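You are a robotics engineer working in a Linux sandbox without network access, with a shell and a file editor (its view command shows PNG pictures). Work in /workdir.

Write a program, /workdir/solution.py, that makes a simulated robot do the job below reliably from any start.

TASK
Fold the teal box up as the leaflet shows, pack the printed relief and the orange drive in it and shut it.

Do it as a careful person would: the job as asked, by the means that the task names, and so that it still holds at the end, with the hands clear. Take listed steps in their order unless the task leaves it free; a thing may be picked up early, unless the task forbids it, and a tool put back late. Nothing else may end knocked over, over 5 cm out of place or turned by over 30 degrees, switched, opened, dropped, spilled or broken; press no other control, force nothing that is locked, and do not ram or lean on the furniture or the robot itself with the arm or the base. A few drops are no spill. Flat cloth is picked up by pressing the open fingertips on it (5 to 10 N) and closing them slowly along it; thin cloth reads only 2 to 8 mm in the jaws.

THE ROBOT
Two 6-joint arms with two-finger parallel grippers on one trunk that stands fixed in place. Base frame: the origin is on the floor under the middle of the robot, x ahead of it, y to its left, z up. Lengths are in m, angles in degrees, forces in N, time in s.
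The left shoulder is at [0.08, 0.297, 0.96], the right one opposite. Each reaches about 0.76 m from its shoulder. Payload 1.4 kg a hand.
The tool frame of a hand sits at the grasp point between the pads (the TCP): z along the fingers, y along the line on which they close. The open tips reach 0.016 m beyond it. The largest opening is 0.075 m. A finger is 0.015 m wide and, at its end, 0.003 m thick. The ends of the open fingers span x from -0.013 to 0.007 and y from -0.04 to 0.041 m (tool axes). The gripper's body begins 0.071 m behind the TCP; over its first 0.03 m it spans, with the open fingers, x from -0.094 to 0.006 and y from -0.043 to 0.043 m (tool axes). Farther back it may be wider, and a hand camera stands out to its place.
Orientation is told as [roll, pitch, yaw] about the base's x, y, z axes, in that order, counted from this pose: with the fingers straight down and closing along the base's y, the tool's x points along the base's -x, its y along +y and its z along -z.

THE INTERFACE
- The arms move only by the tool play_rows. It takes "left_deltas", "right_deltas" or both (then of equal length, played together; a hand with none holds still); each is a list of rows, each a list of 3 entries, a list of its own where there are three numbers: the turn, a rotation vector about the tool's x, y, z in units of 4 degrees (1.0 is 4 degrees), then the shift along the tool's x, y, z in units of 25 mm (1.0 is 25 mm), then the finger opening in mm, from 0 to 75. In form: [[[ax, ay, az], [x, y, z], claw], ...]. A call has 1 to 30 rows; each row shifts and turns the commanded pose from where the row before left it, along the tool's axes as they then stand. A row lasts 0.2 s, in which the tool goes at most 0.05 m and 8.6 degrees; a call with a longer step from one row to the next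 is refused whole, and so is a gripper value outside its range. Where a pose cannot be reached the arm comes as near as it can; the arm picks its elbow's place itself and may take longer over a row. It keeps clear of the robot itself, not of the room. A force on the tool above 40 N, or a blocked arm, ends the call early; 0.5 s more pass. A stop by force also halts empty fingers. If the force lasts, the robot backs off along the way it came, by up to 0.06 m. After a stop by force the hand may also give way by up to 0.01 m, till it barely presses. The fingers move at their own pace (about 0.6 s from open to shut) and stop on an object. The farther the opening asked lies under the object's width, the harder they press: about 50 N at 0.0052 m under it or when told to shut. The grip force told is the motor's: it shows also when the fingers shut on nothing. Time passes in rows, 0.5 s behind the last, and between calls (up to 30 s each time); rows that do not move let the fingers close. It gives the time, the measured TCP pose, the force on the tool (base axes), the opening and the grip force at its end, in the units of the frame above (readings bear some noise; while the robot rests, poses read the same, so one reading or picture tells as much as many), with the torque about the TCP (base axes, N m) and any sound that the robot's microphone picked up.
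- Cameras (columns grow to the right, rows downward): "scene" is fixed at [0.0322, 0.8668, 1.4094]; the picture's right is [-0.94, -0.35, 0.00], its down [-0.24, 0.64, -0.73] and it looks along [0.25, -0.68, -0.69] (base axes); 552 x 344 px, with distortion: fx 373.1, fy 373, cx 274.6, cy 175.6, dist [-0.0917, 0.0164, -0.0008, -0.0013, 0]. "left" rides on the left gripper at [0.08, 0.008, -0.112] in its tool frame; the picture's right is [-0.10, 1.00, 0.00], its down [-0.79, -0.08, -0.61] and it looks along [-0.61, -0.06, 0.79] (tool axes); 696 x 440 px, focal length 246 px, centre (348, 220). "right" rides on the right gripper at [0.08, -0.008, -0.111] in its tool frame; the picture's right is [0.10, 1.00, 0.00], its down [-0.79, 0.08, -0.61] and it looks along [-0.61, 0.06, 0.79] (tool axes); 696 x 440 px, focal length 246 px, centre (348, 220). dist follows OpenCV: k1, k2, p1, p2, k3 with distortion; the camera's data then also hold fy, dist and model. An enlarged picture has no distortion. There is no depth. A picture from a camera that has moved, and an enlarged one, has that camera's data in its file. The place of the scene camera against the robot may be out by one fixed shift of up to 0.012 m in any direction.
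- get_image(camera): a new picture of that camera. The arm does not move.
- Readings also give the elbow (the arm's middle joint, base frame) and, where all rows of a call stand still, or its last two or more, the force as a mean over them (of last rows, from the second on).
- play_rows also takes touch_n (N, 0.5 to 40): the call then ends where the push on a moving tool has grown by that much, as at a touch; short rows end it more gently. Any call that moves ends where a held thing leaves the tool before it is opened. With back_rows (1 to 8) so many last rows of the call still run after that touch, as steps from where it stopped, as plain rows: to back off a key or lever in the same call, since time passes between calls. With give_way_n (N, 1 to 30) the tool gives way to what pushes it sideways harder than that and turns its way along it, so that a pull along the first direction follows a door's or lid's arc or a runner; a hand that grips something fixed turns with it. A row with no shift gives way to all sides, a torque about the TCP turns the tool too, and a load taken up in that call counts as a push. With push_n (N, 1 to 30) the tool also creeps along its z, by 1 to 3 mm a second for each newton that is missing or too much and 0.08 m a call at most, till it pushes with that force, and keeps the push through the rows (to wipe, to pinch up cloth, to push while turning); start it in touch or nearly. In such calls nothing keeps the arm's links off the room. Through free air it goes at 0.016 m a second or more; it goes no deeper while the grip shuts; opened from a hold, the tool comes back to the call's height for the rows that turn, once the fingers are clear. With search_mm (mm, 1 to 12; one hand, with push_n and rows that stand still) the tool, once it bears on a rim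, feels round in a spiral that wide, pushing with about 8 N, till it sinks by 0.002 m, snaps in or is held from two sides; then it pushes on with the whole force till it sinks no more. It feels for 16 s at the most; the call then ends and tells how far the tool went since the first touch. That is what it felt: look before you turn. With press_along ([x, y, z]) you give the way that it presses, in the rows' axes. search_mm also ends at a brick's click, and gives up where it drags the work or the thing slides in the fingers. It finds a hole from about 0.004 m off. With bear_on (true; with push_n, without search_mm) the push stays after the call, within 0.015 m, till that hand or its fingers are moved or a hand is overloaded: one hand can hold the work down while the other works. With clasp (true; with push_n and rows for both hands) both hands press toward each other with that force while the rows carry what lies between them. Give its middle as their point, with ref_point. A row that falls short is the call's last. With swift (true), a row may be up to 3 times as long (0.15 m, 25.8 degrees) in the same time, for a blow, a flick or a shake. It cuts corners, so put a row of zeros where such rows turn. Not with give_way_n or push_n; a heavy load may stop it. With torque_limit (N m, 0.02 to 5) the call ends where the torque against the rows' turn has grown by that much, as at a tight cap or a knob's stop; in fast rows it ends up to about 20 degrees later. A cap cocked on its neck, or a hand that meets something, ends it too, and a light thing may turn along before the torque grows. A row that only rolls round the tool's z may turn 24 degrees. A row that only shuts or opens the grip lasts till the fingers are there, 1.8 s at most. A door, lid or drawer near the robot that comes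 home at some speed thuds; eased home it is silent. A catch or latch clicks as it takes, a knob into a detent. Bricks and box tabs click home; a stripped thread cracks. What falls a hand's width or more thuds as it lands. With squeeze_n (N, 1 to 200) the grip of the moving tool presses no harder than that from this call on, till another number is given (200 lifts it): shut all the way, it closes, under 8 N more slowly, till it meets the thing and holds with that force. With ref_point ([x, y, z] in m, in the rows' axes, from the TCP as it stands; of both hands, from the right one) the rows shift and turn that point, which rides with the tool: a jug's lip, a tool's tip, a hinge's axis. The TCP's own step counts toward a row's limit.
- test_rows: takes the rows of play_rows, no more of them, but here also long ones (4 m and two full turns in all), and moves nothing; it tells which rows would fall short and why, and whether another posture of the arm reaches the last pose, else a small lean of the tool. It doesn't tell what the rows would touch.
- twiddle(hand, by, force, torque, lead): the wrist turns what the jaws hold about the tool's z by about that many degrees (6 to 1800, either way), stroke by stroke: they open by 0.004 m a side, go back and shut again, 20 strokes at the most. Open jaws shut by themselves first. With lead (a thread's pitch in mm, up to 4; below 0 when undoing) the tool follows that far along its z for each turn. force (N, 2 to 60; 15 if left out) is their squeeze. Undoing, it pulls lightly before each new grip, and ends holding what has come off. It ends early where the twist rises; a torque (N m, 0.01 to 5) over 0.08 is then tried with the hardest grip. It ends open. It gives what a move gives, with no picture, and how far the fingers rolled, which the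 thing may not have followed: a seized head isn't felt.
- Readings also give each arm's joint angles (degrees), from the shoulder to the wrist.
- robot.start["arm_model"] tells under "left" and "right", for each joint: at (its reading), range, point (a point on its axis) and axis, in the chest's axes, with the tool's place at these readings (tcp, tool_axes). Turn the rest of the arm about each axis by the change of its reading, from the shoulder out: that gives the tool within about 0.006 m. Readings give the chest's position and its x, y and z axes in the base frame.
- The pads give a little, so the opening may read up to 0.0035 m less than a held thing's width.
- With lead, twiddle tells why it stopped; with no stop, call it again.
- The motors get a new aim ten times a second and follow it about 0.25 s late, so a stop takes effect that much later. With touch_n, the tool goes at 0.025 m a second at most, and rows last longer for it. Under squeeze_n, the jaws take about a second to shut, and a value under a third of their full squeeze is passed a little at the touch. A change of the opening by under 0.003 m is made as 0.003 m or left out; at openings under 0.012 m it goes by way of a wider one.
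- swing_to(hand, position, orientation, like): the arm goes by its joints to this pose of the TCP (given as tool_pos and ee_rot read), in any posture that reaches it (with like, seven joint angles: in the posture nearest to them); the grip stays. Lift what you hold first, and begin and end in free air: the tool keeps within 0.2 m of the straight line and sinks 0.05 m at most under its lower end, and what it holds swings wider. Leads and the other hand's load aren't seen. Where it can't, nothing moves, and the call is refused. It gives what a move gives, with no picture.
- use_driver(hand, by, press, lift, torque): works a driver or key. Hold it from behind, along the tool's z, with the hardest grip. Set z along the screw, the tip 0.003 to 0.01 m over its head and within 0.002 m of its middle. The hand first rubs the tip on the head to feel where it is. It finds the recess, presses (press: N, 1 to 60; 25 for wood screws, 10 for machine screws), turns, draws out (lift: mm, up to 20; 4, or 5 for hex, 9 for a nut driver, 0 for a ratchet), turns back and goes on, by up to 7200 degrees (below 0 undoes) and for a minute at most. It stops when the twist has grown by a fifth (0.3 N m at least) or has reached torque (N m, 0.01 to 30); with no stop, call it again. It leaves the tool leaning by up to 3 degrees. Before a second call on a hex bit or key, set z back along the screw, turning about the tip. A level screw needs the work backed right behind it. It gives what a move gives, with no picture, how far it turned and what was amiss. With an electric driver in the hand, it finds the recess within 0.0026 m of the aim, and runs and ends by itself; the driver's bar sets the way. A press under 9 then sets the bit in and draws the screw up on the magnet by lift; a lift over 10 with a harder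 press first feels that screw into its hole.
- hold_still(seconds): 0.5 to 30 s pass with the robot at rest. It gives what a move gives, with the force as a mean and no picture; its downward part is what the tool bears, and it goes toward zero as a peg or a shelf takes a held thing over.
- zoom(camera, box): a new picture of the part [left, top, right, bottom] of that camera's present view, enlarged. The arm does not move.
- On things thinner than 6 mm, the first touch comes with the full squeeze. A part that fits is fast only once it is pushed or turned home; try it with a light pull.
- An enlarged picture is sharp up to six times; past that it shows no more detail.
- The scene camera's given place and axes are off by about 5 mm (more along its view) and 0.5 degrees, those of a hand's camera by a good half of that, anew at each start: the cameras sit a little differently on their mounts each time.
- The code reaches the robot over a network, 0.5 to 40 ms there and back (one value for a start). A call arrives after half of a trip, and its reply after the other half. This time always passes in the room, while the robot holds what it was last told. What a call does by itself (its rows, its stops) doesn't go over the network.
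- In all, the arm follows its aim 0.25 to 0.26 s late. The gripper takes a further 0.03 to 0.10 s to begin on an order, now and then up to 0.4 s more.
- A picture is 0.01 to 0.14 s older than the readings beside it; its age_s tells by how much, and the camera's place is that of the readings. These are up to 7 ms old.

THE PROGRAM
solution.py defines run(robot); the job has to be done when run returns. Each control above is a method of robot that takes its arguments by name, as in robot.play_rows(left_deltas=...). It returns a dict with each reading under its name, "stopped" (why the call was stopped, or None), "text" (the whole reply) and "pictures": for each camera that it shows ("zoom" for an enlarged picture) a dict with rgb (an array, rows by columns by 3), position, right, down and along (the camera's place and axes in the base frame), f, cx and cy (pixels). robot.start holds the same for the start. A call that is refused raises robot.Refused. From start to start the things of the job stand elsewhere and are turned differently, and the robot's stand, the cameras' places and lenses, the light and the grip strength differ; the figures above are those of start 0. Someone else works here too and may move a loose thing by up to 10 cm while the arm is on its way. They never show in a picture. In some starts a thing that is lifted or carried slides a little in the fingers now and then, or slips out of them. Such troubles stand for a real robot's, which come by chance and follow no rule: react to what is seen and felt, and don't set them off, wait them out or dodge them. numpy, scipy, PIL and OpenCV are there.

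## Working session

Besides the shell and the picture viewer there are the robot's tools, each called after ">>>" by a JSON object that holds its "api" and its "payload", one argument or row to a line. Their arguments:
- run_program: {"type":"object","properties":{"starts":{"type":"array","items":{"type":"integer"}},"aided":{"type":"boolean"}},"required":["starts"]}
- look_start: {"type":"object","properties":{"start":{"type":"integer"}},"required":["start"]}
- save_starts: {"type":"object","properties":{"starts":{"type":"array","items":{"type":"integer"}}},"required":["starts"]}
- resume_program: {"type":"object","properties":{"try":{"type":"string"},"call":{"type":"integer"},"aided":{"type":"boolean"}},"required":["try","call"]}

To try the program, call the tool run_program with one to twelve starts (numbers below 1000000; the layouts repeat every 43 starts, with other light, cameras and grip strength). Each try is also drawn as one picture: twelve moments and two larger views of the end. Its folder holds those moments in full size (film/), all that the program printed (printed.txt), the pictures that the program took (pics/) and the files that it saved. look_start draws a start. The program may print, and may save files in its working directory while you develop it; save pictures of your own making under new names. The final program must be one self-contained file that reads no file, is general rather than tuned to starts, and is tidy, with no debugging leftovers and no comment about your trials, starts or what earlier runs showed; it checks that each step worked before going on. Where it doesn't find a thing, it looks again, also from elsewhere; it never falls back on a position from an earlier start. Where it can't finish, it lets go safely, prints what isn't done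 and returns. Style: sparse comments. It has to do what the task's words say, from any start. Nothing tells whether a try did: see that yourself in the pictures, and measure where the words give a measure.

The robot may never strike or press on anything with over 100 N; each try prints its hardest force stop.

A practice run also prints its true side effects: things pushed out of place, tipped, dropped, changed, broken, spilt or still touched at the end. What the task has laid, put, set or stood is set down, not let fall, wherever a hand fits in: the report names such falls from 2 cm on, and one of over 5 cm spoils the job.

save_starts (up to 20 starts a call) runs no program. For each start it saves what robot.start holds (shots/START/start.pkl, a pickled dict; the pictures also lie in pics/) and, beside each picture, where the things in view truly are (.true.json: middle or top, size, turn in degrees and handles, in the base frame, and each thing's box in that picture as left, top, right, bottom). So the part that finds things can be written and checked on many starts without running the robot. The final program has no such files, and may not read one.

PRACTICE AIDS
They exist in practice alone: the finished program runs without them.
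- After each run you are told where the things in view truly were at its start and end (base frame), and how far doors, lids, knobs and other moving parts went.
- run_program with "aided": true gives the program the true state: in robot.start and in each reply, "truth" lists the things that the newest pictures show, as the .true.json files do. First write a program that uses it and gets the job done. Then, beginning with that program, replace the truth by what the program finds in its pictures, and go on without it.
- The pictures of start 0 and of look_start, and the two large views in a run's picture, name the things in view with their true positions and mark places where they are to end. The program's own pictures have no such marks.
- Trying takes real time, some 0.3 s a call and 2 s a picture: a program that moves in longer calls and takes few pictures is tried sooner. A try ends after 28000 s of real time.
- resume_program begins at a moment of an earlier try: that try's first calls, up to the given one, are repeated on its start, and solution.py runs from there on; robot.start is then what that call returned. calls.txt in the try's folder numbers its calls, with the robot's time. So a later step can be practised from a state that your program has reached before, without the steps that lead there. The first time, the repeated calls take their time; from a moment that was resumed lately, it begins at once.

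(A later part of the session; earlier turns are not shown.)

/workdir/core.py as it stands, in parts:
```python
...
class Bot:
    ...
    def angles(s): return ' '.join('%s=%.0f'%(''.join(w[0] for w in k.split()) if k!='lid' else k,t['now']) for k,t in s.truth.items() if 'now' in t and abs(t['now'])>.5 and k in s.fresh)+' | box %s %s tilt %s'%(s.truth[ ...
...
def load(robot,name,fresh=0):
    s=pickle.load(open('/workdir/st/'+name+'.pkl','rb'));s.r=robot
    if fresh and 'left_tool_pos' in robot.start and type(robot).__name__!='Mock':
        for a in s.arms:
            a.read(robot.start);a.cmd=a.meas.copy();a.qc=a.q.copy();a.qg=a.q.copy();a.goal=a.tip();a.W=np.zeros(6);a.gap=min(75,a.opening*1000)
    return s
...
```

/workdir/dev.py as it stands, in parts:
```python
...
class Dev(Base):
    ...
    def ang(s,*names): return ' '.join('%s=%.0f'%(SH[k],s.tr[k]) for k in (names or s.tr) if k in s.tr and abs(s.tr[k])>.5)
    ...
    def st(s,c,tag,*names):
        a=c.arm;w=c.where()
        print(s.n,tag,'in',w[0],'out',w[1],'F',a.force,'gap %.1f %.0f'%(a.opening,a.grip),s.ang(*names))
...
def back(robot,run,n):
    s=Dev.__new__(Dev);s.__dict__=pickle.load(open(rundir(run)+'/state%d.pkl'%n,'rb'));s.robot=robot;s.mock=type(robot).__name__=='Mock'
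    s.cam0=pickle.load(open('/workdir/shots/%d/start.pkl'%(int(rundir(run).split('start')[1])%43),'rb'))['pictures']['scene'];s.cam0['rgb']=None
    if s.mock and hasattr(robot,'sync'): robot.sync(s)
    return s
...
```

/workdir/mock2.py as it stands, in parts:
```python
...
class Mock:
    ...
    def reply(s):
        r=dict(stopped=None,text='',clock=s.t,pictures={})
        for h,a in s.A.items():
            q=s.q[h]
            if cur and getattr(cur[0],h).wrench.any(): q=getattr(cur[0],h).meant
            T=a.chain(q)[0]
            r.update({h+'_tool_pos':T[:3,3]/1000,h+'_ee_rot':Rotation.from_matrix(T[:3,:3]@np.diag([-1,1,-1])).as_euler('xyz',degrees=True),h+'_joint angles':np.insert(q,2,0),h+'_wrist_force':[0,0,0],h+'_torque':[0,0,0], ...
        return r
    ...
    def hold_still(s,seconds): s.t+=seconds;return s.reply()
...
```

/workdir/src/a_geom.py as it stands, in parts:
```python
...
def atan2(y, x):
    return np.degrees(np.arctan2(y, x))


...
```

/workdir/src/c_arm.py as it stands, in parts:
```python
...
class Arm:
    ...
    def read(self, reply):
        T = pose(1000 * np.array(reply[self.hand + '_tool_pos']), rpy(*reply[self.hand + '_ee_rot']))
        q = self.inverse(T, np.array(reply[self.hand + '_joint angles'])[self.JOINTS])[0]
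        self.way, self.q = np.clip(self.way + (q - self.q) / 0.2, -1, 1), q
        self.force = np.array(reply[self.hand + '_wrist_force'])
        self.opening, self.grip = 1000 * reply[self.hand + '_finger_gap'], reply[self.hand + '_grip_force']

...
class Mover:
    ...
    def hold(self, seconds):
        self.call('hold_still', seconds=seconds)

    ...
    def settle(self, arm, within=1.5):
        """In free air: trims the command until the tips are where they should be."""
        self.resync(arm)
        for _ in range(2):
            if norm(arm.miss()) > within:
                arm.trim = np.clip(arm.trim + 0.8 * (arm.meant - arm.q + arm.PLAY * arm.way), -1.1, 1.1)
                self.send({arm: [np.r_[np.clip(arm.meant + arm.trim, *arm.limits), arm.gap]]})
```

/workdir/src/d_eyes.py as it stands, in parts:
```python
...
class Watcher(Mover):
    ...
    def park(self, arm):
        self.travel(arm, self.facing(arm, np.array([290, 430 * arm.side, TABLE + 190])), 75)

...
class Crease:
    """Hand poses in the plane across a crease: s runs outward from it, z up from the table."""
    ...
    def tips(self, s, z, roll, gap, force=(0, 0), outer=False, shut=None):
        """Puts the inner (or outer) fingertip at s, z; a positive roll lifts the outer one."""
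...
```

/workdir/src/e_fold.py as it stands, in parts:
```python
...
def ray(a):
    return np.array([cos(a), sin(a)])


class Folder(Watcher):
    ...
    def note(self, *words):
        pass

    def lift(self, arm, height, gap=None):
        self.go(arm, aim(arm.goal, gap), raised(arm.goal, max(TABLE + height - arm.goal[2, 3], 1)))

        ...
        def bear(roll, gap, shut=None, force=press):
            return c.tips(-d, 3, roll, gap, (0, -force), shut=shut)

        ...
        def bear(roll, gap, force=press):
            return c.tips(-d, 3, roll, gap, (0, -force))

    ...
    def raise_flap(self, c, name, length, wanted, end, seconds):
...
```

```bash
cd /workdir; cat src/e_fold.py; echo ------; cat dev.py; echo -----; cat solution.py; echo ----; cat mock2.py chk.sh
```

```text
from d_eyes import *


def ray(a):
    return np.array([cos(a), sin(a)])


class Folder(Watcher):
    """The hand moves that bend the card."""

    def note(self, *words):
        pass

    def lift(self, arm, height, gap=None):
        self.go(arm, aim(arm.goal, gap), raised(arm.goal, max(TABLE + height - arm.goal[2, 3], 1)))

    def drag(self, arm, goal, press=11):
        """Slides the box with the open fingertips. It turns only while it slides, hence the loops."""
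        move, turn = goal @ inv(self.box), wrap(flat(goal)[2] - flat(self.box)[2])
        spots = (0, 40, -30, 108, 180, 230) if not self.angles else (0, 25, -15)
        options = [self.facing(arm, apply(self.box, [0, v, 3]), lean, -turn / 2 * (lean == 0))
                   for lean in (0, 12, 24, 36, 48) for v in spots]
        T = next((T for T in options if arm.margin(aim(T, 0, -press * Z), aim(move @ T, 0, -press * Z), raised(T, 80)) > 8), None)
        if T is None:
            raise Trouble('the box is out of reach')
        G = move @ T
        self.travel(arm, raised(T, 80), 75)
        self.go(arm, raised(T, 8))
        self.settle(arm, 3)
        self.go(arm, T, aim(T, 75, -press * Z), pace=4)
        before, length = arm.tip(), norm((G - T)[:3, 3])
        loops = max(np.ceil((5 * abs(turn) - length - 12) / 75), 0)
        t = np.linspace(0, 1, int((length + 75 * loops) / 9) + 3)
        path = [pose([0, 12 * sin(360 * loops * k), 0]) @ pose([12 * (cos(360 * loops * k) - 1), 0, 0]) @ mix(T, G, k) for k in t]
        pulls = [0.35 * press * unit((B - A)[:3, 3] + 1e-6) - press * Z for A, B in zip(path, path[1:])]
        self.go(arm, *[aim(P, 75, f) for P, f in zip(path[:1] + path[1:], pulls[:1] + pulls)], aim(G, 75, -press * Z))
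        self.box = planar(*flat(arm.tip() @ inv(before) @ self.box))
        self.go(arm, G, raised(G, 110))
        self.look(arm, span=25)

    def place(self, arm, goal, within=6):
        for _ in range(4):
            off = flat(goal) - flat(self.box)
            if abs(off[0]) < within and abs(off[1]) < 2.5 * within and abs(wrap(off[2])) < within / 2:
                return
            self.drag(arm, goal)

    def pin(self, arm, u, v, press, lean=35, roll=0):
        """Holds the card down with the shut fingertips."""
        options = [self.facing(arm, apply(self.box, [u, v, 3]), lean + k, 0, -roll * arm.side) for k in (0, -5, 5, -10, 10, -15, 15, -20)]
        T = next((T for T in options if arm.margin(aim(T, 0, -press * Z), raised(T, 90)) > 4), options[0])
        self.travel(arm, raised(T, 90), 0)
        self.go(arm, raised(T, 10))
        self.settle(arm, 3)
        self.go(arm, T, aim(T, 0, -press * Z), pace=4)

    def land(self, c, d, roll, height):
        self.go(c.arm, c.tips(-d, height, roll, 75))
        self.settle(c.arm)
        self.go(c.arm, c.tips(-d, 7, roll, 75), pace=9)

    def pinch(self, c, length, angle, seconds, press=22, top=28):
        """Bends a flap further: one tip bears on the box, the other pad catches the edge, the hand rolls."""
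        arm, fresh, origin = c.arm, angle < 7, c.origin
        d, start = min(69 - length * cos(angle), 44), -3.2 if fresh else -1
        gap = d + length * cos(angle) + 1.5 * sin(angle)

        def bear(roll, gap, shut=None, force=press):
            return c.tips(-d, 3, roll, gap, (0, -force), shut=shut)

        self.land(c, d, start, length * sin(angle) + 12)
        self.go(arm, bear(start, 75, force=0), bear(start, 75, force=5), bear(start, 75),
                *[bear(start, gap, gap - (12 if fresh else 8))] * 4, pace=2, squeeze_n=14 if fresh else 5)
        self.note(c, 'sq')
        c.origin = origin + (c.where()[0] + [d, -3]) @ [c.way, Z]
        lever = d if fresh else d + np.clip(arm.opening - gap, -6, 6)
        height = 0 if fresh else length * sin(angle) - 1.5 - 1.5 * cos(angle) + arm.opening * sin(1)
        way = []
        for roll in (-2.8, -2.4, -2, -1.6, -1.2, -0.6, 0, 2, 7, 14, 21, top) if fresh else (*np.linspace(2, top, 9), top):
            rise = min(lever * sin(max(roll, 0)) + height + 1.5 * cos(roll), 0.9 * length)
            gap = lever * cos(roll) + np.sqrt(length ** 2 - rise ** 2) + 1.5 * sin(angle) - 1 - 2.5 * roll / top
            way.append(bear(roll, min(gap, arm.opening), gap - (9 if fresh else 0)))
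        self.go(arm, *way, squeeze_n=14)
        self.note(c, 'roll')
        if rise > 0.82 * length:
            last = (lever * sin(135) + 1.5) / sin(135 - top) - 2
            self.go(arm, *[bear(top, g) for g in np.linspace(gap, last, 7)], squeeze_n=20)
            self.note(c, 'over')
            self.hold(seconds)
        elif not fresh:
            self.hold(3)
        gap = arm.opening
        self.go(arm, bear(top, min(gap + 10, 75), min(gap + 20, 75), 12), bear(top, min(gap + 20, 75), min(gap + 35, 75), 10),
                bear(top - 4, 65, 70, 8), bear(top / 2, 75, 75, 6), c.tips(-d, 4, 7, 75, (0, -2)), c.tips(-d, 12, 0, 75))
        c.origin = origin

    def overfold(self, c, length, angle, end, seconds, press=18):
        """Closes the jaws over a standing flap, to lay it in past the upright."""
        edge = length * cos(angle) + 1.5
        d = min(68 - edge, 56)

        def bear(roll, gap, force=press):
            return c.tips(-d, 3, roll, gap, (0, -force))

        self.land(c, d, 0, length + 10)
        self.go(c.arm, bear(0, 75, 0), bear(0, 75), pace=2, squeeze_n=30)
        way = [bear(0, gap) for gap in np.arange(d + edge, d + 3, -5)]
        for a in np.linspace(93, end, int((end - 93) / 7) + 2):
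            roll = min(a - 88, 28)
            gap = (d * sin(a) + 1.5 + 1.5 * cos(a)) / sin(a - roll)
            way.append(bear(roll, gap))
        self.go(c.arm, *way)
        self.note(c, 'overfold')
        self.hold(seconds)
        self.go(c.arm, bear(0.7 * roll, gap + 15, 10), bear(0.3 * roll, 70, 8), c.tips(-d, 8, 0, 75))

    def raise_flap(self, c, name, length, wanted, end, seconds):
        self.angles.setdefault(name, 0)
        self.lift(c.arm, 70)
        self.travel(c.arm, c.tips(-45, 75, 0, 75))
        self.look(c.arm, (name, 0, 110))
        for _ in range(9):
            angle = self.angles[name]
            if angle >= wanted:
                return
            if angle < 48:
                self.pinch(c, length, angle, seconds)
            else:
                self.overfold(c, length, angle, end, seconds)
            self.go(c.arm, raised(c.arm.goal, 45), c.tips(-45, 75, 0, 75))
            self.look(c.arm, (name, 0, 110))
            if angle >= 48 and self.angles[name] > wanted - 8:
                return
        raise Trouble('the %s does not stand up' % name[:-1])

    def push_ear(self, arm, su, sv, end=145, r=36):
        """Sweeps an ear inward with the shut fingers."""
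        side, v = self.angle('side+' if su > 0 else 'side-'), sv * Y
        up, inward = su * cos(side) * X + sin(side) * Z, cos(side) * Z - su * sin(side) * X
        hinge = np.array([81.5 * su, 83.2 * sv, 1.5]) + 14 * up

        def at(a, lean, back=0):
            p = apply(self.box, hinge + r * (cos(a) * v + sin(a) * inward) + (6 + back) * (sin(a) * v - cos(a) * inward))
            return self.facing(arm, p, lean, -np.clip(wrap(sv * 90 + flat(self.box)[2] - arm.bearing(p)), -104, 104))

        lean = next((k for k in (0, 8, 16, 24, 32) if arm.margin(*[at(a, k) for a in (0, 45, 90, end)]) > 5), 40)
        start = at(0, lean, 16 + 34 * max(su * (inv(self.box) @ at(0, lean))[0, 0], 0))
        self.travel(arm, raised(start, 60), 0)
        self.go(arm, start)
        self.settle(arm, 2.5)
        self.go(arm, *[at(a, lean) for a in np.linspace(0, end, 15)])
        self.note(None, 'ear %d' % lean)
        self.hold(2)
        self.go(arm, *[at(a, lean) for a in np.linspace(end, 60, 6)], raised(at(60, lean), 85))

    def fold_ears(self, arm, sv):
        helper = self.other(arm)
        self.park(arm)
        self.pin(helper, 0, -105 * sv, 12)
        for su, k in ((1, '+'), (-1, '-')):
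            name = ('back ear' if sv > 0 else 'front ear') + k
            for _ in range(3):
                if self.angle(name) < 65:
                    self.push_ear(arm, su, sv)
                    self.look(arm, (name, 0, 120))
            if self.angle(name) < 55:
                raise Trouble('an ear does not stay in')
        self.lift(helper, 100)
------
import sys,glob,pickle,json,time
sys.path.insert(0,'/workdir/src')
import importlib,os
top=importlib.import_module(sorted(os.path.basename(f)[:-3] for f in glob.glob('/workdir/src/?_*.py'))[-1])
globals().update({k:v for k,v in vars(top).items() if not k.startswith('__')})
np.set_printoptions(linewidth=200,suppress=True,precision=1)
NM={'front wall':'front','wall top':'top','inner wall':'inner','back wall':'back','lid':'lid','lid flap':'flap','left side':'side-','right side':'side+','left front ear':'front ear-','right front ear':'front ear+','left back ear':'back ear-','right back ear':'back ear+','left lid wing':'wing-','right lid wing':'wing+'}
SH={k:(''.join(w[0] for w in k.rstrip('+-').split())+k[-1] if k[-1] in'+-' else k[:3]) for k in NM.values()}
Base=globals().get('Job',Folder)
class Dev(Base):
    n=0
    def __init__(s,robot):
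        s.truth={};s.tr={};s.take(robot.start);s.mock=type(robot).__name__=='Mock';s.clock=0;super().__init__(robot)
    def take(s,r):
        for t in r.get('truth',[]):
            k=t['name'].replace('teal box ','');s.truth[k]=t
            if k in NM: s.tr[NM[k]]=t['now']
    def call(s,name,**k):
        r=super().call(name,**k);s.take(r);s.n+=1;s.clock=r.get('clock',s.clock)
        if r.get('stopped') or 'out of reach' in r.get('text',''): print(s.n,'STOP',(r.get('stopped') or r['text'][r['text'].find('out of reach')-11:])[:200])
        for k in r:
            if 'sound' in k or 'heard' in k: print(s.n,'SOUND',r[k])
        if not s.mock: pickle.dump({k:v for k,v in s.__dict__.items() if k!='robot'},open('state%d.pkl'%s.n,'wb'))
        return r
    def trueB(s): t=s.truth['teal box'];return np.array([t['centre'][0]*1000,t['centre'][1]*1000,t['yaw']])
    def ang(s,*names): return ' '.join('%s=%.0f'%(SH[k],s.tr[k]) for k in (names or s.tr) if k in s.tr and abs(s.tr[k])>.5)
    def look(s,arm,*scans,**k):
        if s.mock: s.n+=1;return s.robot.look(s,arm,scans)
        f=super().look(arm,*scans,**k)
        names=[x for sc in scans for x in([sc[0]] if isinstance(sc,tuple) else sc[0])]
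        names+=[k for k in s.tr if k not in names and abs(s.tr[k]-s.angle(k))>5]
        print(s.n,'look',arm.hand[0],f['count'],'%.2f'%f['share'],flat(s.box),flat(s.box)-s.trueB() if s.truth else '',' '.join('%s=%.0f/%.0f'%(SH[k],s.angle(k),s.tr.get(k,-1)) for k in names))
        pickle.dump({k:v for k,v in s.__dict__.items() if k!='robot'},open('state%d.pkl'%s.n,'wb'))
        return f
    def st(s,c,tag,*names):
        a=c.arm;w=c.where()
        print(s.n,tag,'in',w[0],'out',w[1],'F',a.force,'gap %.1f %.0f'%(a.opening,a.grip),s.ang(*names))
    def note(s,c,tag,*names):
        if c: s.st(c,tag,*getattr(s,'show',()))
        else: print(s.n,tag,s.ang())
    def sight(s,arm,yaws,pic=None):
        if s.mock and pic is None: return dict(T=inv(s.box)@arm.eye(),H=np.eye(6)*1000,count=200,share=1)
        f=super().sight(arm,yaws,pic);print(s.n,'sight',f and (f['count'],round(f['share'],2)));return f
    def shot(s,w=60,p=None):
        c=s.robot.start['pictures'].get('scene') if not hasattr(s,'cam0') else s.cam0
        pic=Picture(dict(c,rgb=np.zeros((8,8,3),'u1')));x,y=pic.project(pic.T,s.box[:3,3] if p is None else p)
        x=np.clip(x,w,552-w);y=np.clip(y,w*.62,344-w*.62)
        return s.call('zoom',camera='scene',box=[int(x-w),int(y-w*.62),int(x+w),int(y+w*.62)])
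def rundir(run): return glob.glob('/workdir/runs/%03d_*'%run)[0]
def back(robot,run,n):
    s=Dev.__new__(Dev);s.__dict__=pickle.load(open(rundir(run)+'/state%d.pkl'%n,'rb'));s.robot=robot;s.mock=type(robot).__name__=='Mock'
    s.cam0=pickle.load(open('/workdir/shots/%d/start.pkl'%(int(rundir(run).split('start')[1])%43),'rb'))['pictures']['scene'];s.cam0['rgb']=None
    if s.mock and hasattr(robot,'sync'): robot.sync(s)
    return s
def getpic(f):
    p=json.load(open(f+'.json'));p['rgb']=cv2.imread(f+'.png')[:,:,::-1].copy();return p
def balls(a):
    T=a.goal;g=a.gap/2;B=[]
    for sy in (1,-1):
        for h,r,xs in ((4,5,(0,)),(14,7,(-1,-11)),(28,8,(-2,-14,-26)),(44,11,(-5,-22,-40)),(62,14,(-8,-32,-56,-78))): B+=[(x,sy*(g+r*.6),-h,r) for x in xs]
    B+=[(x,y,-100,20) for x in (-12,-44,-76) for y in (-30,0,30)]+[(-44,0,z,36) for z in (-135,-170,-205)]+[(80,0,-128,22),(45,0,-140,12),(10,0,-150,12)]
    B=np.array(B,float);F,P,A=a.chain(a.meant)
    arm=[np.r_[P[3],50],np.r_[P[4],45]]+[np.r_[P[3]+(P[2]-P[3])*t,42] for t in (.25,.5,.75,1)]
    return np.vstack([np.c_[apply(T,B[:,:3]),B[:,3]],arm])
def apart(s):
    A,C=balls(s.left),balls(s.right);return (norm(A[:,None,:3]-C[:,:3],axis=2)-A[:,None,3]-C[:,3]).min()
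-----
import sys; sys.path.insert(0,'/workdir')
from dev import *
F3=('front','top','inner');F5=F3+('front ear-','front ear+','side-','side+')
def grid(f,t,i): return [dict(front=a,top=g,inner=h) for a in f for g in t for h in i]
d=ray
def chain(al,g1,g2,r,off=0): return [0,1.5]+42.9*d(al)+6.8*d(al+g1)+r*d(al+g1+g2)+off*d(al+g1+g2-90)
def poke(b,c,L=90,top=30,S=7,roll=-12,g=25):
    a=c.arm;z=2.5*sin(-roll);Q=lambda s,z,F=(0,0):c.tips(s,z,roll,g,F,outer=True)
    b.go(a,Q(L+9,9));b.settle(a)
    b.go(a,Q(L+7,z),Q(L+6,z,(-1,-4)),Q(L,z,(-4,-4)),Q(L,z,(-S-3,-4)),Q(L,z,(-S-3,-4)),pace=3);b.st(c,'edge',*F3)
    b.go(a,*[Q((L-t/10)*cos(t),z+L*sin(t),(-S*cos(t)-2*sin(t),2*cos(t)-S*sin(t))) for t in (2,5,10,15,20,25,top)],pace=9);b.st(c,'arc',*F3)
    b.go(a,Q(60,52,(-4,0)),Q(40,55,(-2,0)),Q(20,52,(-2,0)),pace=8);b.st(c,'in',*F3)
    b.go(a,Q(0,42,(-3,0)),pace=8);b.st(c,'in',*F5)
    b.hold(3)
    b.go(a,Q(40,45),c.tips(70,50,-20,40,outer=True),c.tips(100,75,-30,40,outer=True),c.tips(110,100,-30,40,outer=True))
def over(b,c):
    a=c.arm;I=c.tips
    b.go(a,I(62,70,-35,52));b.settle(a)
    b.go(a,I(20,72,-35,52),I(-15,72,-35,52,(-2,0)),pace=10);b.st(c,'a',*F5)
    b.go(a,I(-32,62,-35,52,(-3,-2)),pace=6);b.st(c,'b',*F5)
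    b.go(a,I(-42,46,-35,52,(-3,-5)),pace=6);b.st(c,'c',*F5)
    s0=c.where()[0][0]
    B=b.box.copy(),a.fix.copy(),a.goal.copy();b.look(a,grid(range(76,104,4),range(40,100,12),(10,)));b.box,a.fix,a.goal=B
    if b.tr['front']<70: return
    s0=c.where()[0][0]+0.75*(b.tr['front']-90)
    for want in (9,0,9,0,9,1):
        F=2 if want>4 else -5;off=0
        for i in range(5):
            s,z=c.where()[0];e=s0+want-s
            if i and e*(1 if want>4 else -1)<1.5: break
            if i: off+=e
            b.go(a,I(s0+want+off,z-2,-35,54,(F,-6)),pace=5)
        b.st(c,'w%d %d'%(want,i),*F5)
    s,z=c.where()[0];r=-s-6
    T=np.array([2,12])
    for part in ((195,205),(215,230),(240,250),(260,270)):
        way=[]
        for psi in part:
            A=chain(89,85,psi-174,r,1.5);v=T-A
            way.append(I(*T,min(atan2(v[1],v[0]),0),norm(v),(-2,-np.interp(psi,[195,240],[8,6])),outer=True))
        b.go(a,*way,pace=5,squeeze_n=35);b.st(c,psi,*F5)
    b.go(a,*[I(2,12,0,9.8,(-1.5,-4),outer=True,shut=4)]*4);b.st(c,'clamp',*F5)
    b.go(a,*[I(2,12,0,9.8,(-1.5,-20),outer=True,shut=4)]*2);b.st(c,'down',*F5);b.shot()
    b.go(a,I(-8,12,0,9.8),*[I(-18,12,0,30)]*3,I(-18,80,0,30),I(30,100,-20,30));print(b.ang())
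def rise(b,c):
    a=c.arm;al,g1,g2=[b.angle(k) for k in F3];I=lambda p,F=(0,0):c.tips(*p,-45,0,F)
    e=chain(al,g1,g2,40.3);r0=e[0]-min(e[1]-3,22);t0=atan2(e[1],e[0])*.5
    b.go(a,I((e[0]+25,40)),I((e[0]+15,4)));b.settle(a)
    b.go(a,I((r0,4)),pace=7);b.st(c,'under',*F3)
    for part in ((10,20,30,40),(50,60,70),(80,92)):
        b.go(a,*[I([0,1.5]+np.interp(t,[10,45,90],[r0,60,40])*d(t),2*d(t+90)) for t in part],pace=8);b.st(c,'rise',*F3)
    b.hold(3)
    b.go(a,I((30,35)),I((60,40)),I((85,60)),c.tips(85,95,-35,52));b.look(a,grid(range(20,70,4),range(0,70,7),(0,)))
def run(robot):
    b=back(robot,65,208);L,R=b.arms
    c=Crease(b,R,[0,-86.6],[0,-1],-1)
    if b.mock: b.tr['front']=95
    rise(b,c)
    if b.angle('front')>35: over(b,c)
----
from dev import *
import runpy
cur=[]
class Mock:
    class Refused(Exception): pass
    def __init__(s,st):
        s.start=pickle.load(open(f'/workdir/shots/{st}/start.pkl','rb'));T={}
        for c in ('scene','left','right'):
            for t in json.load(open(f'/workdir/shots/{st}/pics/000_{c}.true.json'))['things']: T[t['name']]=t
        s.start['truth']=list(T.values());s.A={h:Arm(s.start,h) for h in('left','right')};s.q={h:s.A[h].q for h in s.A};s.g={h:75 for h in s.A};s.t=0;s.pics=0
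    def sync(s,b):
        for a in b.arms: s.q[a.hand]=a.sent.copy();s.g[a.hand]=a.gap
    def reply(s):
        r=dict(stopped=None,text='',clock=s.t,pictures={})
        for h,a in s.A.items():
            q=s.q[h]
            if cur and getattr(cur[0],h).wrench.any(): q=getattr(cur[0],h).meant
            T=a.chain(q)[0]
            r.update({h+'_tool_pos':T[:3,3]/1000,h+'_ee_rot':Rotation.from_matrix(T[:3,:3]@np.diag([-1,1,-1])).as_euler('xyz',degrees=True),h+'_joint angles':np.insert(q,2,0),h+'_wrist_force':[0,0,0],h+'_torque':[0,0,0],h+'_finger_gap':s.g[h]/1000,h+'_grip_force':0})
        return r
    def play_rows(s,**k):
        for h,a in s.A.items():
            T=a.chain(s.q[h])[0]
            for w,d,g in k.get(h+'_deltas',[]):
                if norm(w)*4>8.6 or norm(d)>2: raise s.Refused('step')
                T=T@shift(np.r_[np.array(d)*25,np.array(w)*4]);s.g[h]=g;s.q[h]=a.inverse(T,s.q[h])[0];s.t+=.2
        s.t+=.5;return s.reply()
    def hold_still(s,seconds): s.t+=seconds;return s.reply()
    def get_image(s,camera): s.pics+=1;return dict(pictures={camera:s.start['pictures'][camera]})
    def zoom(s,camera,box): return dict(pictures={'zoom':s.start['pictures'][camera]})
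    def look(s,b,arm,scans):
        s.pics+=1
        for sc in scans:
            if isinstance(sc,tuple): b.angles[sc[0]]=min(max(b.angle(sc[0])*1.5+12,sc[1]),sc[2],88)
            else: b.angles.update({k:np.percentile([o[k] for o in sc],55) for k in sc[0]})
        return dict(count=100,share=1,sd={k:1 for k in NM.values()})
if __name__=='__main__':
    m=Mock(int(sys.argv[1]));lo={};cm=Arm.command;cl=Dev.call
    def call(s,*a,**k): cur[:]=[s];return cl(s,*a,**k)
    def command(a,T,gap,W):
        c=cm(a,T,gap,W)
        if cur:
            s=cur[0];fn=next((f.name for f in __import__('traceback').extract_stack()[::-1] if f.name not in('command','go','travel','resync','<listcomp>')),'')
            def put(k,v): lo[fn+k]=min(lo.get(fn+k,(999,)),(int(v),s.n,a.hand[0],*np.int32(T[:3,3]).tolist()))
            d=apart(s);w=a.chain(c[:6])[1][3:,0].min();mg=min(*(c[:6]-a.limits[0]),*(a.limits[1]-c[:6]));miss=a.joints(T,a.meant)[1]
            if d<25: put(' apart',d)
            if w<229: put(' wrist',w)
            if mg<.5: put(' limit j%d'%np.minimum(c[:6]-a.limits[0],a.limits[1]-c[:6]).argmin(),-miss)
            elif miss>1: put(' miss',-miss)
        return c
    Arm.command=command;Dev.call=call;t0=time.time()
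    try: runpy.run_path(sys.argv[2] if len(sys.argv)>2 else 'solution.py')['run'](m)
    finally: print('time %.0f pics %d cpu %.0f'%(m.t,m.pics,time.time()-t0),lo)
python3 mock2.py ${1:-13} $2 2>&1| grep -E "Error|Refused|^time|Trouble|Stopped|line [0-9]+, in|not done" | tail -8
```

```bash
cd /workdir
ls runs/066_start13 | head -20; tail -40 runs/066_start13/printed.txt; tail -5 runs/066_start13/calls.txt | cut -c1-200; grep -il "click" runs/066_start13/* -r | head; ls runs/066_start13/pics runs/066_start13/film
```

```text
calls.txt
film
film.png
pics
printed.txt
solution.py
state209.pkl
state210.pkl
state211.pkl
state212.pkl
state213.pkl
state214.pkl
state215.pkl
state216.pkl
state217.pkl
state218.pkl
state219.pkl
state220.pkl
state221.pkl
state222.pkl
210 under in [71.2  0.2] out [71.2  0.2] F [-1.5 -5.9  1.8] gap 0.0 44 fro=6 top=17 inn=2
211 rise in [48.6 39.5] out [48.6 39.5] F [-1.  -2.8  0. ] gap 0.0 44 fro=28 top=28 inn=6
212 rise in [15.7 50.9] out [15.7 50.9] F [ 0.9 -2.4  0.2] gap 0.0 44 fro=65 top=27 inn=5
213 rise in [-2.8 47.9] out [-2.8 47.9] F [-0.7 -2.6  1.9] gap 0.0 43 fro=89 top=22 inn=3
216 look r 182 0.56 [377.9 140.7  -2.4] [-7.1 -1.3  0.6] fro=43/48 top=0/18 inn=0/3
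220 a in [-20.6  80.8] out [20.6 49.9] F [-2.2 -2.   1.4] gap 51.5 0 fro=87 top=28 inn=6 fe-=90 fe+=90 s-=75 s+=75
221 b in [-39.1  68.9] out [ 2.2 37.8] F [-2.1 -2.5  2.6] gap 51.7 0 fro=93 top=39 inn=13 fe-=102 fe+=102 s-=76 s+=76
222 c in [-44.7  61.9] out [-2.7 31. ] F [-0.9 -4.6  9.3] gap 52.1 3 fro=94 top=46 inn=16 fe-=107 fe+=107 s-=77 s+=77
223 look r 183 0.80 [380.3 142.3  -2.7] [-4.7  0.3  0.3] fro=93/94 top=54/46 inn=11/16 fe-=80/107 fe+=68/107
224 w9 1 in [-31.1  57.3] out [14.6 26. ] F [0.4 1.7 5.2] gap 55.3 2 fro=83 top=60 inn=16 fe-=94 fe+=93 s-=80 s+=80
225 w0 1 in [-40.6  51.4] out [ 4.6 20.5] F [-0.9 -4.9  5.4] gap 54.7 0 fro=92 top=58 inn=19 fe-=105 fe+=104 s-=82 s+=82
226 w9 1 in [-32.   47.8] out [13.6 16.2] F [-0.2  1.8  6.7] gap 55.5 3 fro=82 top=72 inn=21 fe-=93 fe+=91 s-=84 s+=84
227 w0 1 in [-43.1  43.5] out [ 1.8 12. ] F [-0.4 -4.3  3.5] gap 54.9 0 fro=91 top=71 inn=19 fe-=102 fe+=100 s-=86 s+=86
228 w9 1 in [-34.4  41.2] out [11.2  9.5] F [-0.6  2.4  5.3] gap 55.5 3 fro=83 top=81 inn=21 fe-=91 fe+=89 s-=87 s+=87
229 w1 1 in [-44.3  34.4] out [0.2 3.6] F [ 0.2 -1.8  3.6] gap 54.1 1 fro=91 top=85 inn=19 fe-=95 fe+=95 s-=88 s+=88
230 205 in [-43.4  23.4] out [0.1 4.6] F [-1.1 -2.1  4.3] gap 47.3 0 fro=89 top=98 inn=20 fe-=92 fe+=91 s-=90 s+=90
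231 230 in [-33.4   9.7] out [-0.5  4.8] F [-3.7 -3.4  4.9] gap 33.3 2 fro=89 top=98 inn=45 fe-=90 fe+=90 s-=90 s+=90
232 250 in [-24.5   7.1] out [-0.9  6.8] F [-2.  -4.8  4.9] gap 23.6 9 fro=89 top=97 inn=60 fe-=90 fe+=90 s-=90 s+=90
233 270 in [-20.8   8.1] out [-1.9  7.5] F [ 1.3 -1.6  4.2] gap 19.0 24 fro=89 top=84 inn=79 fe-=90 fe+=90 s-=89 s+=89
234 clamp in [-11.7   8.1] out [-2.8  7.9] F [0.7 0.2 3.3] gap 8.9 28 fro=90 top=72 inn=108 fe-=90 fe+=90 s-=88 s+=88
235 down in [-12.8   9.6] out [-4.1  9.4] F [-0.7 -0.6 18. ] gap 8.7 32 fro=90 top=72 inn=108 fe-=90 fe+=90 s-=88 s+=88
s-=88 be-=81 fe-=90 fro=90 top=75 inn=104 s+=88 be+=78 fe+=90
233 399.9 s play_rows
234 401.4 s play_rows
235 403.0 s play_rows
236 403.0 s zoom
237 406.3 s play_rows
runs/066_start13/film:
00_352s.png
01_352s.png
02_372s.png
03_372s.png
04_372s.png
05_372s.png
06_392s.png
07_392s.png
08_392s.png
09_392s.png
10_406s.png
11_406s.png

runs/066_start13/pics:
249_right.json
249_right.png
258_right.json
258_right.png
265_right.json
265_right.png
279_zoom.json
279_zoom.png
```

```bash
cd /workdir; python3 - <<'E'
import pickle,sys
sys.path.insert(0,'/workdir')
from dev import *
s=pickle.load(open('runs/066_start13/state237.pkl','rb'))
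for k,t in s['truth'].items(): print(k,{a:b for a,b in t.items() if a not in('name','box')})
E
```

```text
teal box {'centre': [0.385, 0.142, 0.741], 'size': [0.163, 0.173, 0.003], 'yaw': -2.0, 'tilt': 0, 'foot_top_z': [0.74, 0.743]}
printed relief {'centre': [0.403, -0.168, 0.752], 'size': [0.118, 0.052, 0.024], 'yaw': 171.0, 'tilt': 0, 'foot_top_z': [0.74, 0.764]}
inside {'top': [0.385, 0.144, 0.743], 'size': [0.136, 0.136], 'yaw': -2.0}
orange drive {'centre': [0.538, -0.239, 0.749], 'size': [0.095, 0.052, 0.018], 'yaw': 114.0, 'tilt': 0, 'foot_top_z': [0.74, 0.758]}
left side {'centre': [0.303, 0.145, 0.763], 'moves': 'turns', 'axis': [0.04, 1.0, 0.0], 'pivot': [0.304, 0.145, 0.741], 'now': 88.3, 'shut_open': [90.0, 0.0]}
left back ear {'centre': [0.331, 0.231, 0.763], 'handles': [[0.349, 0.234, 0.755]], 'moves': 'turns', 'axis': [0.03, 0.0, -1.0], 'pivot': [0.307, 0.229, 0.764], 'now': 80.6, 'shut_open': [90.0, 0.0]}
left front ear {'centre': [0.327, 0.061, 0.764], 'handles': [[0.348, 0.06, 0.756]], 'moves': 'turns', 'axis': [-0.03, 0.0, 1.0], 'pivot': [0.299, 0.062, 0.764], 'now': 89.5, 'shut_open': [90.0, 0.0]}
back wall {'centre': [0.39, 0.25, 0.742], 'moves': 'turns', 'axis': [1.0, -0.04, 0.0], 'pivot': [0.389, 0.228, 0.741], 'now': 0.3, 'shut_open': [90.0, 0.0]}
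front wall {'centre': [0.381, 0.055, 0.763], 'moves': 'turns', 'axis': [-1.0, 0.04, 0.0], 'pivot': [0.381, 0.055, 0.742], 'now': 89.6, 'shut_open': [90.0, 0.0]}
wall top {'centre': [0.381, 0.058, 0.785], 'moves': 'turns', 'axis': [-1.0, 0.04, 0.0], 'pivot': [0.381, 0.055, 0.785], 'now': 74.8, 'shut_open': [90.0, 0.0]}
inner wall {'centre': [0.382, 0.062, 0.765], 'handles': [[0.382, 0.063, 0.752]], 'moves': 'turns', 'axis': [-1.0, 0.04, 0.0], 'pivot': [0.382, 0.062, 0.786], 'now': 103.9, 'shut_open': [90.0, 0.0]}
right side {'centre': [0.467, 0.138, 0.763], 'moves': 'turns', 'axis': [-0.04, -1.0, 0.0], 'pivot': [0.467, 0.138, 0.741], 'now': 88.3, 'shut_open': [90.0, 0.0]}
left lid wing {'centre': [0.301, 0.36, 0.742], 'handles': [[0.291, 0.37, 0.742]], 'moves': 'turns', 'axis': [0.04, 1.0, 0.0], 'pivot': [0.317, 0.356, 0.742], 'now': 0.1, 'shut_open': [90.0, 0.0]}
right back ear {'centre': [0.447, 0.228, 0.763], 'handles': [[0.429, 0.232, 0.76]], 'moves': 'turns', 'axis': [0.03, 0.0, 1.0], 'pivot': [0.471, 0.221, 0.764], 'now': 78.2, 'shut_open': [90.0, 0.0]}
lid {'centre': [0.394, 0.353, 0.742], 'moves': 'turns', 'axis': [1.0, -0.04, 0.0], 'pivot': [0.391, 0.271, 0.742], 'now': -0.3, 'shut_open': [90.0, 0.0]}
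right front ear {'centre': [0.436, 0.056, 0.764], 'handles': [[0.416, 0.057, 0.76]], 'moves': 'turns', 'axis': [-0.03, 0.0, -1.0], 'pivot': [0.464, 0.055, 0.764], 'now': 89.5, 'shut_open': [90.0, 0.0]}
right lid wing {'centre': [0.488, 0.351, 0.742], 'handles': [[0.499, 0.36, 0.742]], 'moves': 'turns', 'axis': [-0.05, -1.0, 0.0], 'pivot': [0.471, 0.349, 0.742], 'now': 0.1, 'shut_open': [90.0, 0.0]}
lid flap {'centre': [0.399, 0.451, 0.742], 'handles': [[0.399, 0.461, 0.742]], 'moves': 'turns', 'axis': [1.0, -0.05, 0.0], 'pivot': [0.398, 0.434, 0.742], 'now': 0.0, 'shut_open': [90.0, 0.0]}
```

View /workdir/runs/066_start13/film/11_406s.png

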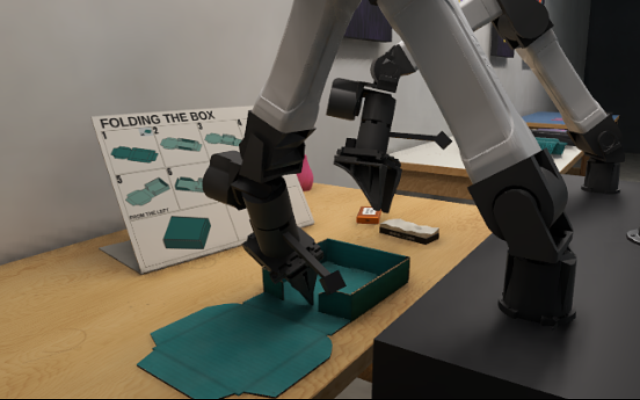

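```bash
cd /workdir; cp solution.py st/front66.py; python3 - <<'E'
import re
s=open('dev.py').read()
s=s.replace("""        for k in r:
            if 'sound' in k or 'heard' in k: print(s.n,'SOUND',r[k])
""","""        for ln in r.get('text','').split('\\n'):
            if any(w in ln.lower() for w in('sound','click','hear','thud','microphone')): print(s.n,'SOUND',ln[:200],[k for k in r if not k.startswith(('left','right','chest'))])
""")
open('dev.py','w').write(s)
E
cat > solution.py <<'E'
import sys; sys.path.insert(0,'/workdir')
from dev import *
F3=('front','top','inner')
def run(robot):
    b=back(robot,66,233);L,R=b.arms;a=R
    c=Crease(b,R,[0,-86.6],[0,-1],-1);I=c.tips
    b.go(a,*[I(2,12,0,9.8,(-1.5,-4),outer=True,shut=4)]*4);b.st(c,'clamp',*F3)
    b.go(a,*[I(2,12,0,9.8,(-1.5,-20),outer=True,shut=4)]*2);b.st(c,'down',*F3)
    b.go(a,I(-8,12,0,9.8),*[I(-18,12,0,30)]*3,I(-18,60,0,30));print(b.ang(*F3))
    b.go(a,I(-7,60,0,0),I(-7,60,0,0),I(-7,52,0,0));b.settle(a)
    for F in (4,8,14,22):
        b.go(a,I(-7,46,0,0,(0,-F)),pace=3);b.st(c,F,*F3)
    b.go(a,I(-7,46,0,0),I(-7,80,0,0));print(b.ang(*F3))
    r=robot.hold_still(seconds=1);print(r['text'][-300:])
E
sh chk.sh
```

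```text
time 13 pics 0 cpu 0 {}
```

>>> {"api": "resume_program", "payload": {
  "try": "runs/066_start13",
  "call": 233,
  "aided": true
}}

```text
start 13: the program ran to its end; ended at 416 s after 13 calls; force stops 0; side effects: scan box is still touched; picture: runs/067_start13/film.png
truly, at the start (base frame, m): teal box middle [0.419, 0.055, 0.741], turned -10.0 degrees; printed relief middle [0.403, -0.168, 0.752], turned 171.0 degrees; teal box inside top [0.419, 0.056, 0.743], turned -10.0 degrees; orange drive middle [0.538, -0.239, 0.749], turned 114.0 degrees; teal box left side middle [0.317, 0.073, 0.741], turned to 0.0 degrees (shut 90.0, open 0.0); teal box left back ear middle [0.337, 0.179, 0.741], turned to 0.0 degrees (shut 90.0, open 0.0); teal box left front ear middle [0.298, -0.035, 0.741], turned to -0.0 degrees (shut 90.0, open 0.0); teal box back wall middle [0.438, 0.161, 0.741], turned to -0.0 degrees (shut 90.0, open 0.0); teal box front wall middle [0.399, -0.052, 0.741], turned to -0.0 degrees (shut 90.0, open 0.0); teal box wall top middle [0.395, -0.076, 0.741], turned to 0.0 degrees (shut 90.0, open 0.0); teal box inner wall middle [0.39, -0.1, 0.741], turned to 0.0 degrees (shut 90.0, open 0.0); teal box right side middle [0.52, 0.036, 0.741], turned to 0.0 degrees (shut 90.0, open 0.0); teal box left lid wing middle [0.365, 0.282, 0.741], turned to 0.0 degrees (shut 90.0, open 0.0); teal box right back ear middle [0.539, 0.142, 0.741], turned to 0.0 degrees (shut 90.0, open 0.0); teal box lid middle [0.457, 0.262, 0.741], turned to 0.0 degrees (shut 90.0, open 0.0); teal box right front ear middle [0.5, -0.072, 0.741], turned to -0.0 degrees (shut 90.0, open 0.0)
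truly, at the end (base frame, m): teal box middle [0.385, 0.142, 0.741], turned -2.0 degrees; printed relief middle [0.403, -0.168, 0.752], turned 171.0 degrees; teal box inside top [0.385, 0.143, 0.743], turned -2.0 degrees; orange drive middle [0.538, -0.239, 0.749], turned 114.0 degrees; teal box back wall middle [0.39, 0.25, 0.742], turned to 0.4 degrees (shut 90.0, open 0.0); teal box wall top middle [0.381, 0.058, 0.785], turned to 85.5 degrees (shut 90.0, open 0.0); teal box left back ear middle [0.331, 0.231, 0.763], turned to 80.6 degrees (shut 90.0, open 0.0); teal box right back ear middle [0.447, 0.227, 0.763], turned to 78.2 degrees (shut 90.0, open 0.0); teal box inner wall middle [0.382, 0.062, 0.764], turned to 93.6 degrees (shut 90.0, open 0.0); teal box front wall middle [0.381, 0.055, 0.763], turned to 89.3 degrees (shut 90.0, open 0.0); teal box left front ear middle [0.327, 0.061, 0.764], turned to 89.5 degrees (shut 90.0, open 0.0); teal box right front ear middle [0.436, 0.056, 0.764], turned to 89.5 degrees (shut 90.0, open 0.0); teal box left side middle [0.303, 0.145, 0.763], turned to 88.8 degrees (shut 90.0, open 0.0); teal box right side middle [0.467, 0.138, 0.763], turned to 88.8 degrees (shut 90.0, open 0.0); teal box lid middle [0.394, 0.353, 0.742], turned to -0.4 degrees (shut 90.0, open 0.0); teal box left lid wing middle [0.301, 0.36, 0.742], turned to 0.1 degrees (shut 90.0, open 0.0)
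truly, parts that move: teal box left side turns from 90 (shut) to 0 (open) degrees: 0 at the start, 0 to 90.2 on the way, 88.8 at the end; teal box left back ear turns from 90 (shut) to 0 (open) degrees: 0 at the start, 0 to 80.7 on the way, 80.6 at the end; teal box left front ear turns from 90 (shut) to 0 (open) degrees: -0 at the start, -0 to 106.9 on the way, 89.5 at the end; teal box back wall turns from 90 (shut) to 0 (open) degrees: -0 at the start, -0 to 0.7 on the way, 0.4 at the end; teal box front wall turns from 90 (shut) to 0 (open) degrees: -0 at the start, -0 to 93.6 on the way, 89.3 at the end; teal box wall top turns from 90 (shut) to 0 (open) degrees: 0 at the start, 0 to 97.7 on the way, 85.5 at the end; teal box inner wall turns from 90 (shut) to 0 (open) degrees: 0 at the start, -0.3 to 108.3 on the way, 93.6 at the end; teal box right side turns from 90 (shut) to 0 (open) degrees: 0 at the start, 0 to 90.1 on the way, 88.8 at the end
234 clamp in [-11.8   8. ] out [-2.9  7.8] F [0.5 0.4 3.6] gap 8.9 29 fro=90 top=72 inn=108
235 down in [-12.7   9.6] out [-4.1  9.4] F [ 0.5 -1.1 18.5] gap 8.7 32 fro=90 top=72 inn=108
fro=90 top=75 inn=104
241 SOUND heard: click, click ['stopped', 'text', 'clock', 'heard', 'truth', 'pictures']
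241 4 in [-6.3 44. ] out [-6.3 44. ] F [2.9 2.1 5.1] gap 0.0 21 fro=89 top=81 inn=98
242 8 in [-6.8 44.4] out [-6.8 44.4] F [3.2 2.1 9.6] gap 0.0 22 fro=89 top=81 inn=98
243 14 in [-7.2 44.6] out [-7.2 44.6] F [ 2.3  1.  15.9] gap 0.0 21 fro=89 top=82 inn=97
244 22 in [-8.  44.4] out [-8.  44.4] F [ 0.4  1.4 21.2] gap 0.0 21 fro=89 top=85 inn=94
fro=89 top=86 inn=94
]
right_torque: [0.03, -0.03, -0.03]
right_finger_gap: 0.0
right_grip_force: 21.6
right_joint angles: [45.1, 61.5, 0.0, 44.3, 72.9, 88.0, 46.4]
right_elbow: [0.238, -0.1211, 1.0859]
chest position: [-0.0002, -0.0001, 0.96]
chest axes: [[1.0, 0.0, 0.0003], [0.0, 1.0, 0.0001], [-0.0003, -0.0001, 1.0]]
```

```bash
cd /workdir
python3 - <<'E'
s=open('src/e_fold.py').read()
old=s[s.index("        way = [bear(0, gap) for gap in np.arange(d + edge"):s.index("    def raise_flap")]
new='''        path = []
        for a in np.linspace(93, end, int((end - 93) / 7) + 2):
            s, z = 0.72 * length * ray(a) + 1.5 * ray(a - 90) + [d, -1.5]
            roll = min(a - 88, 28, atan2(z, s))
            path.append((roll, (d * sin(a) + 1.5 + 1.5 * cos(a)) / sin(a - roll)))
        self.go(c.arm, *[bear(0, gap) for gap in np.arange(d + edge, d + 3, -5)], *[bear(*k) for k in path])
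        self.note(c, 'overfold')
        self.hold(seconds)
        self.go(c.arm, *[bear(roll, gap + 6, 10) for roll, gap in path[:2:-2]], bear(8, 70, 8), c.tips(-d, 8, 0, 75))

'''
s=s.replace(old,new);open('src/e_fold.py','w').write(s)
E
tail -3 runs/067_start13/calls.txt; ls runs/067_start13/*.pkl | tail -2
cat > solution.py <<'E'
import sys; sys.path.insert(0,'/workdir')
from dev import *
def run(robot):
    b=back(robot,67,245);L,R=b.arms
    b.angles.update({'front':89,'top':86,'inner':94,'side+':89,'side-':89,'front ear+':90,'front ear-':90})
    b.lift(L,110);b.park(R)
    for name,at,way,flip,length in (('wing+',[77.1,221],[1,0],-1,33.5),('wing-',[-77.1,221],[-1,0],1,33.5),('flap',[0,292.5],[0,1],1,32)):
        b.show=(name,)
        b.raise_flap(Crease(b,L,at,way,flip),name,length,88,163,8)
    b.lift(L,110);print(b.ang())
E
sh chk.sh
```

```text
244 412.8 s play_rows
245 414.5 s play_rows
246 416.0 s hold_still
runs/067_start13/state244.pkl
runs/067_start13/state245.pkl
time 186 pics 12 cpu 2 {}
```

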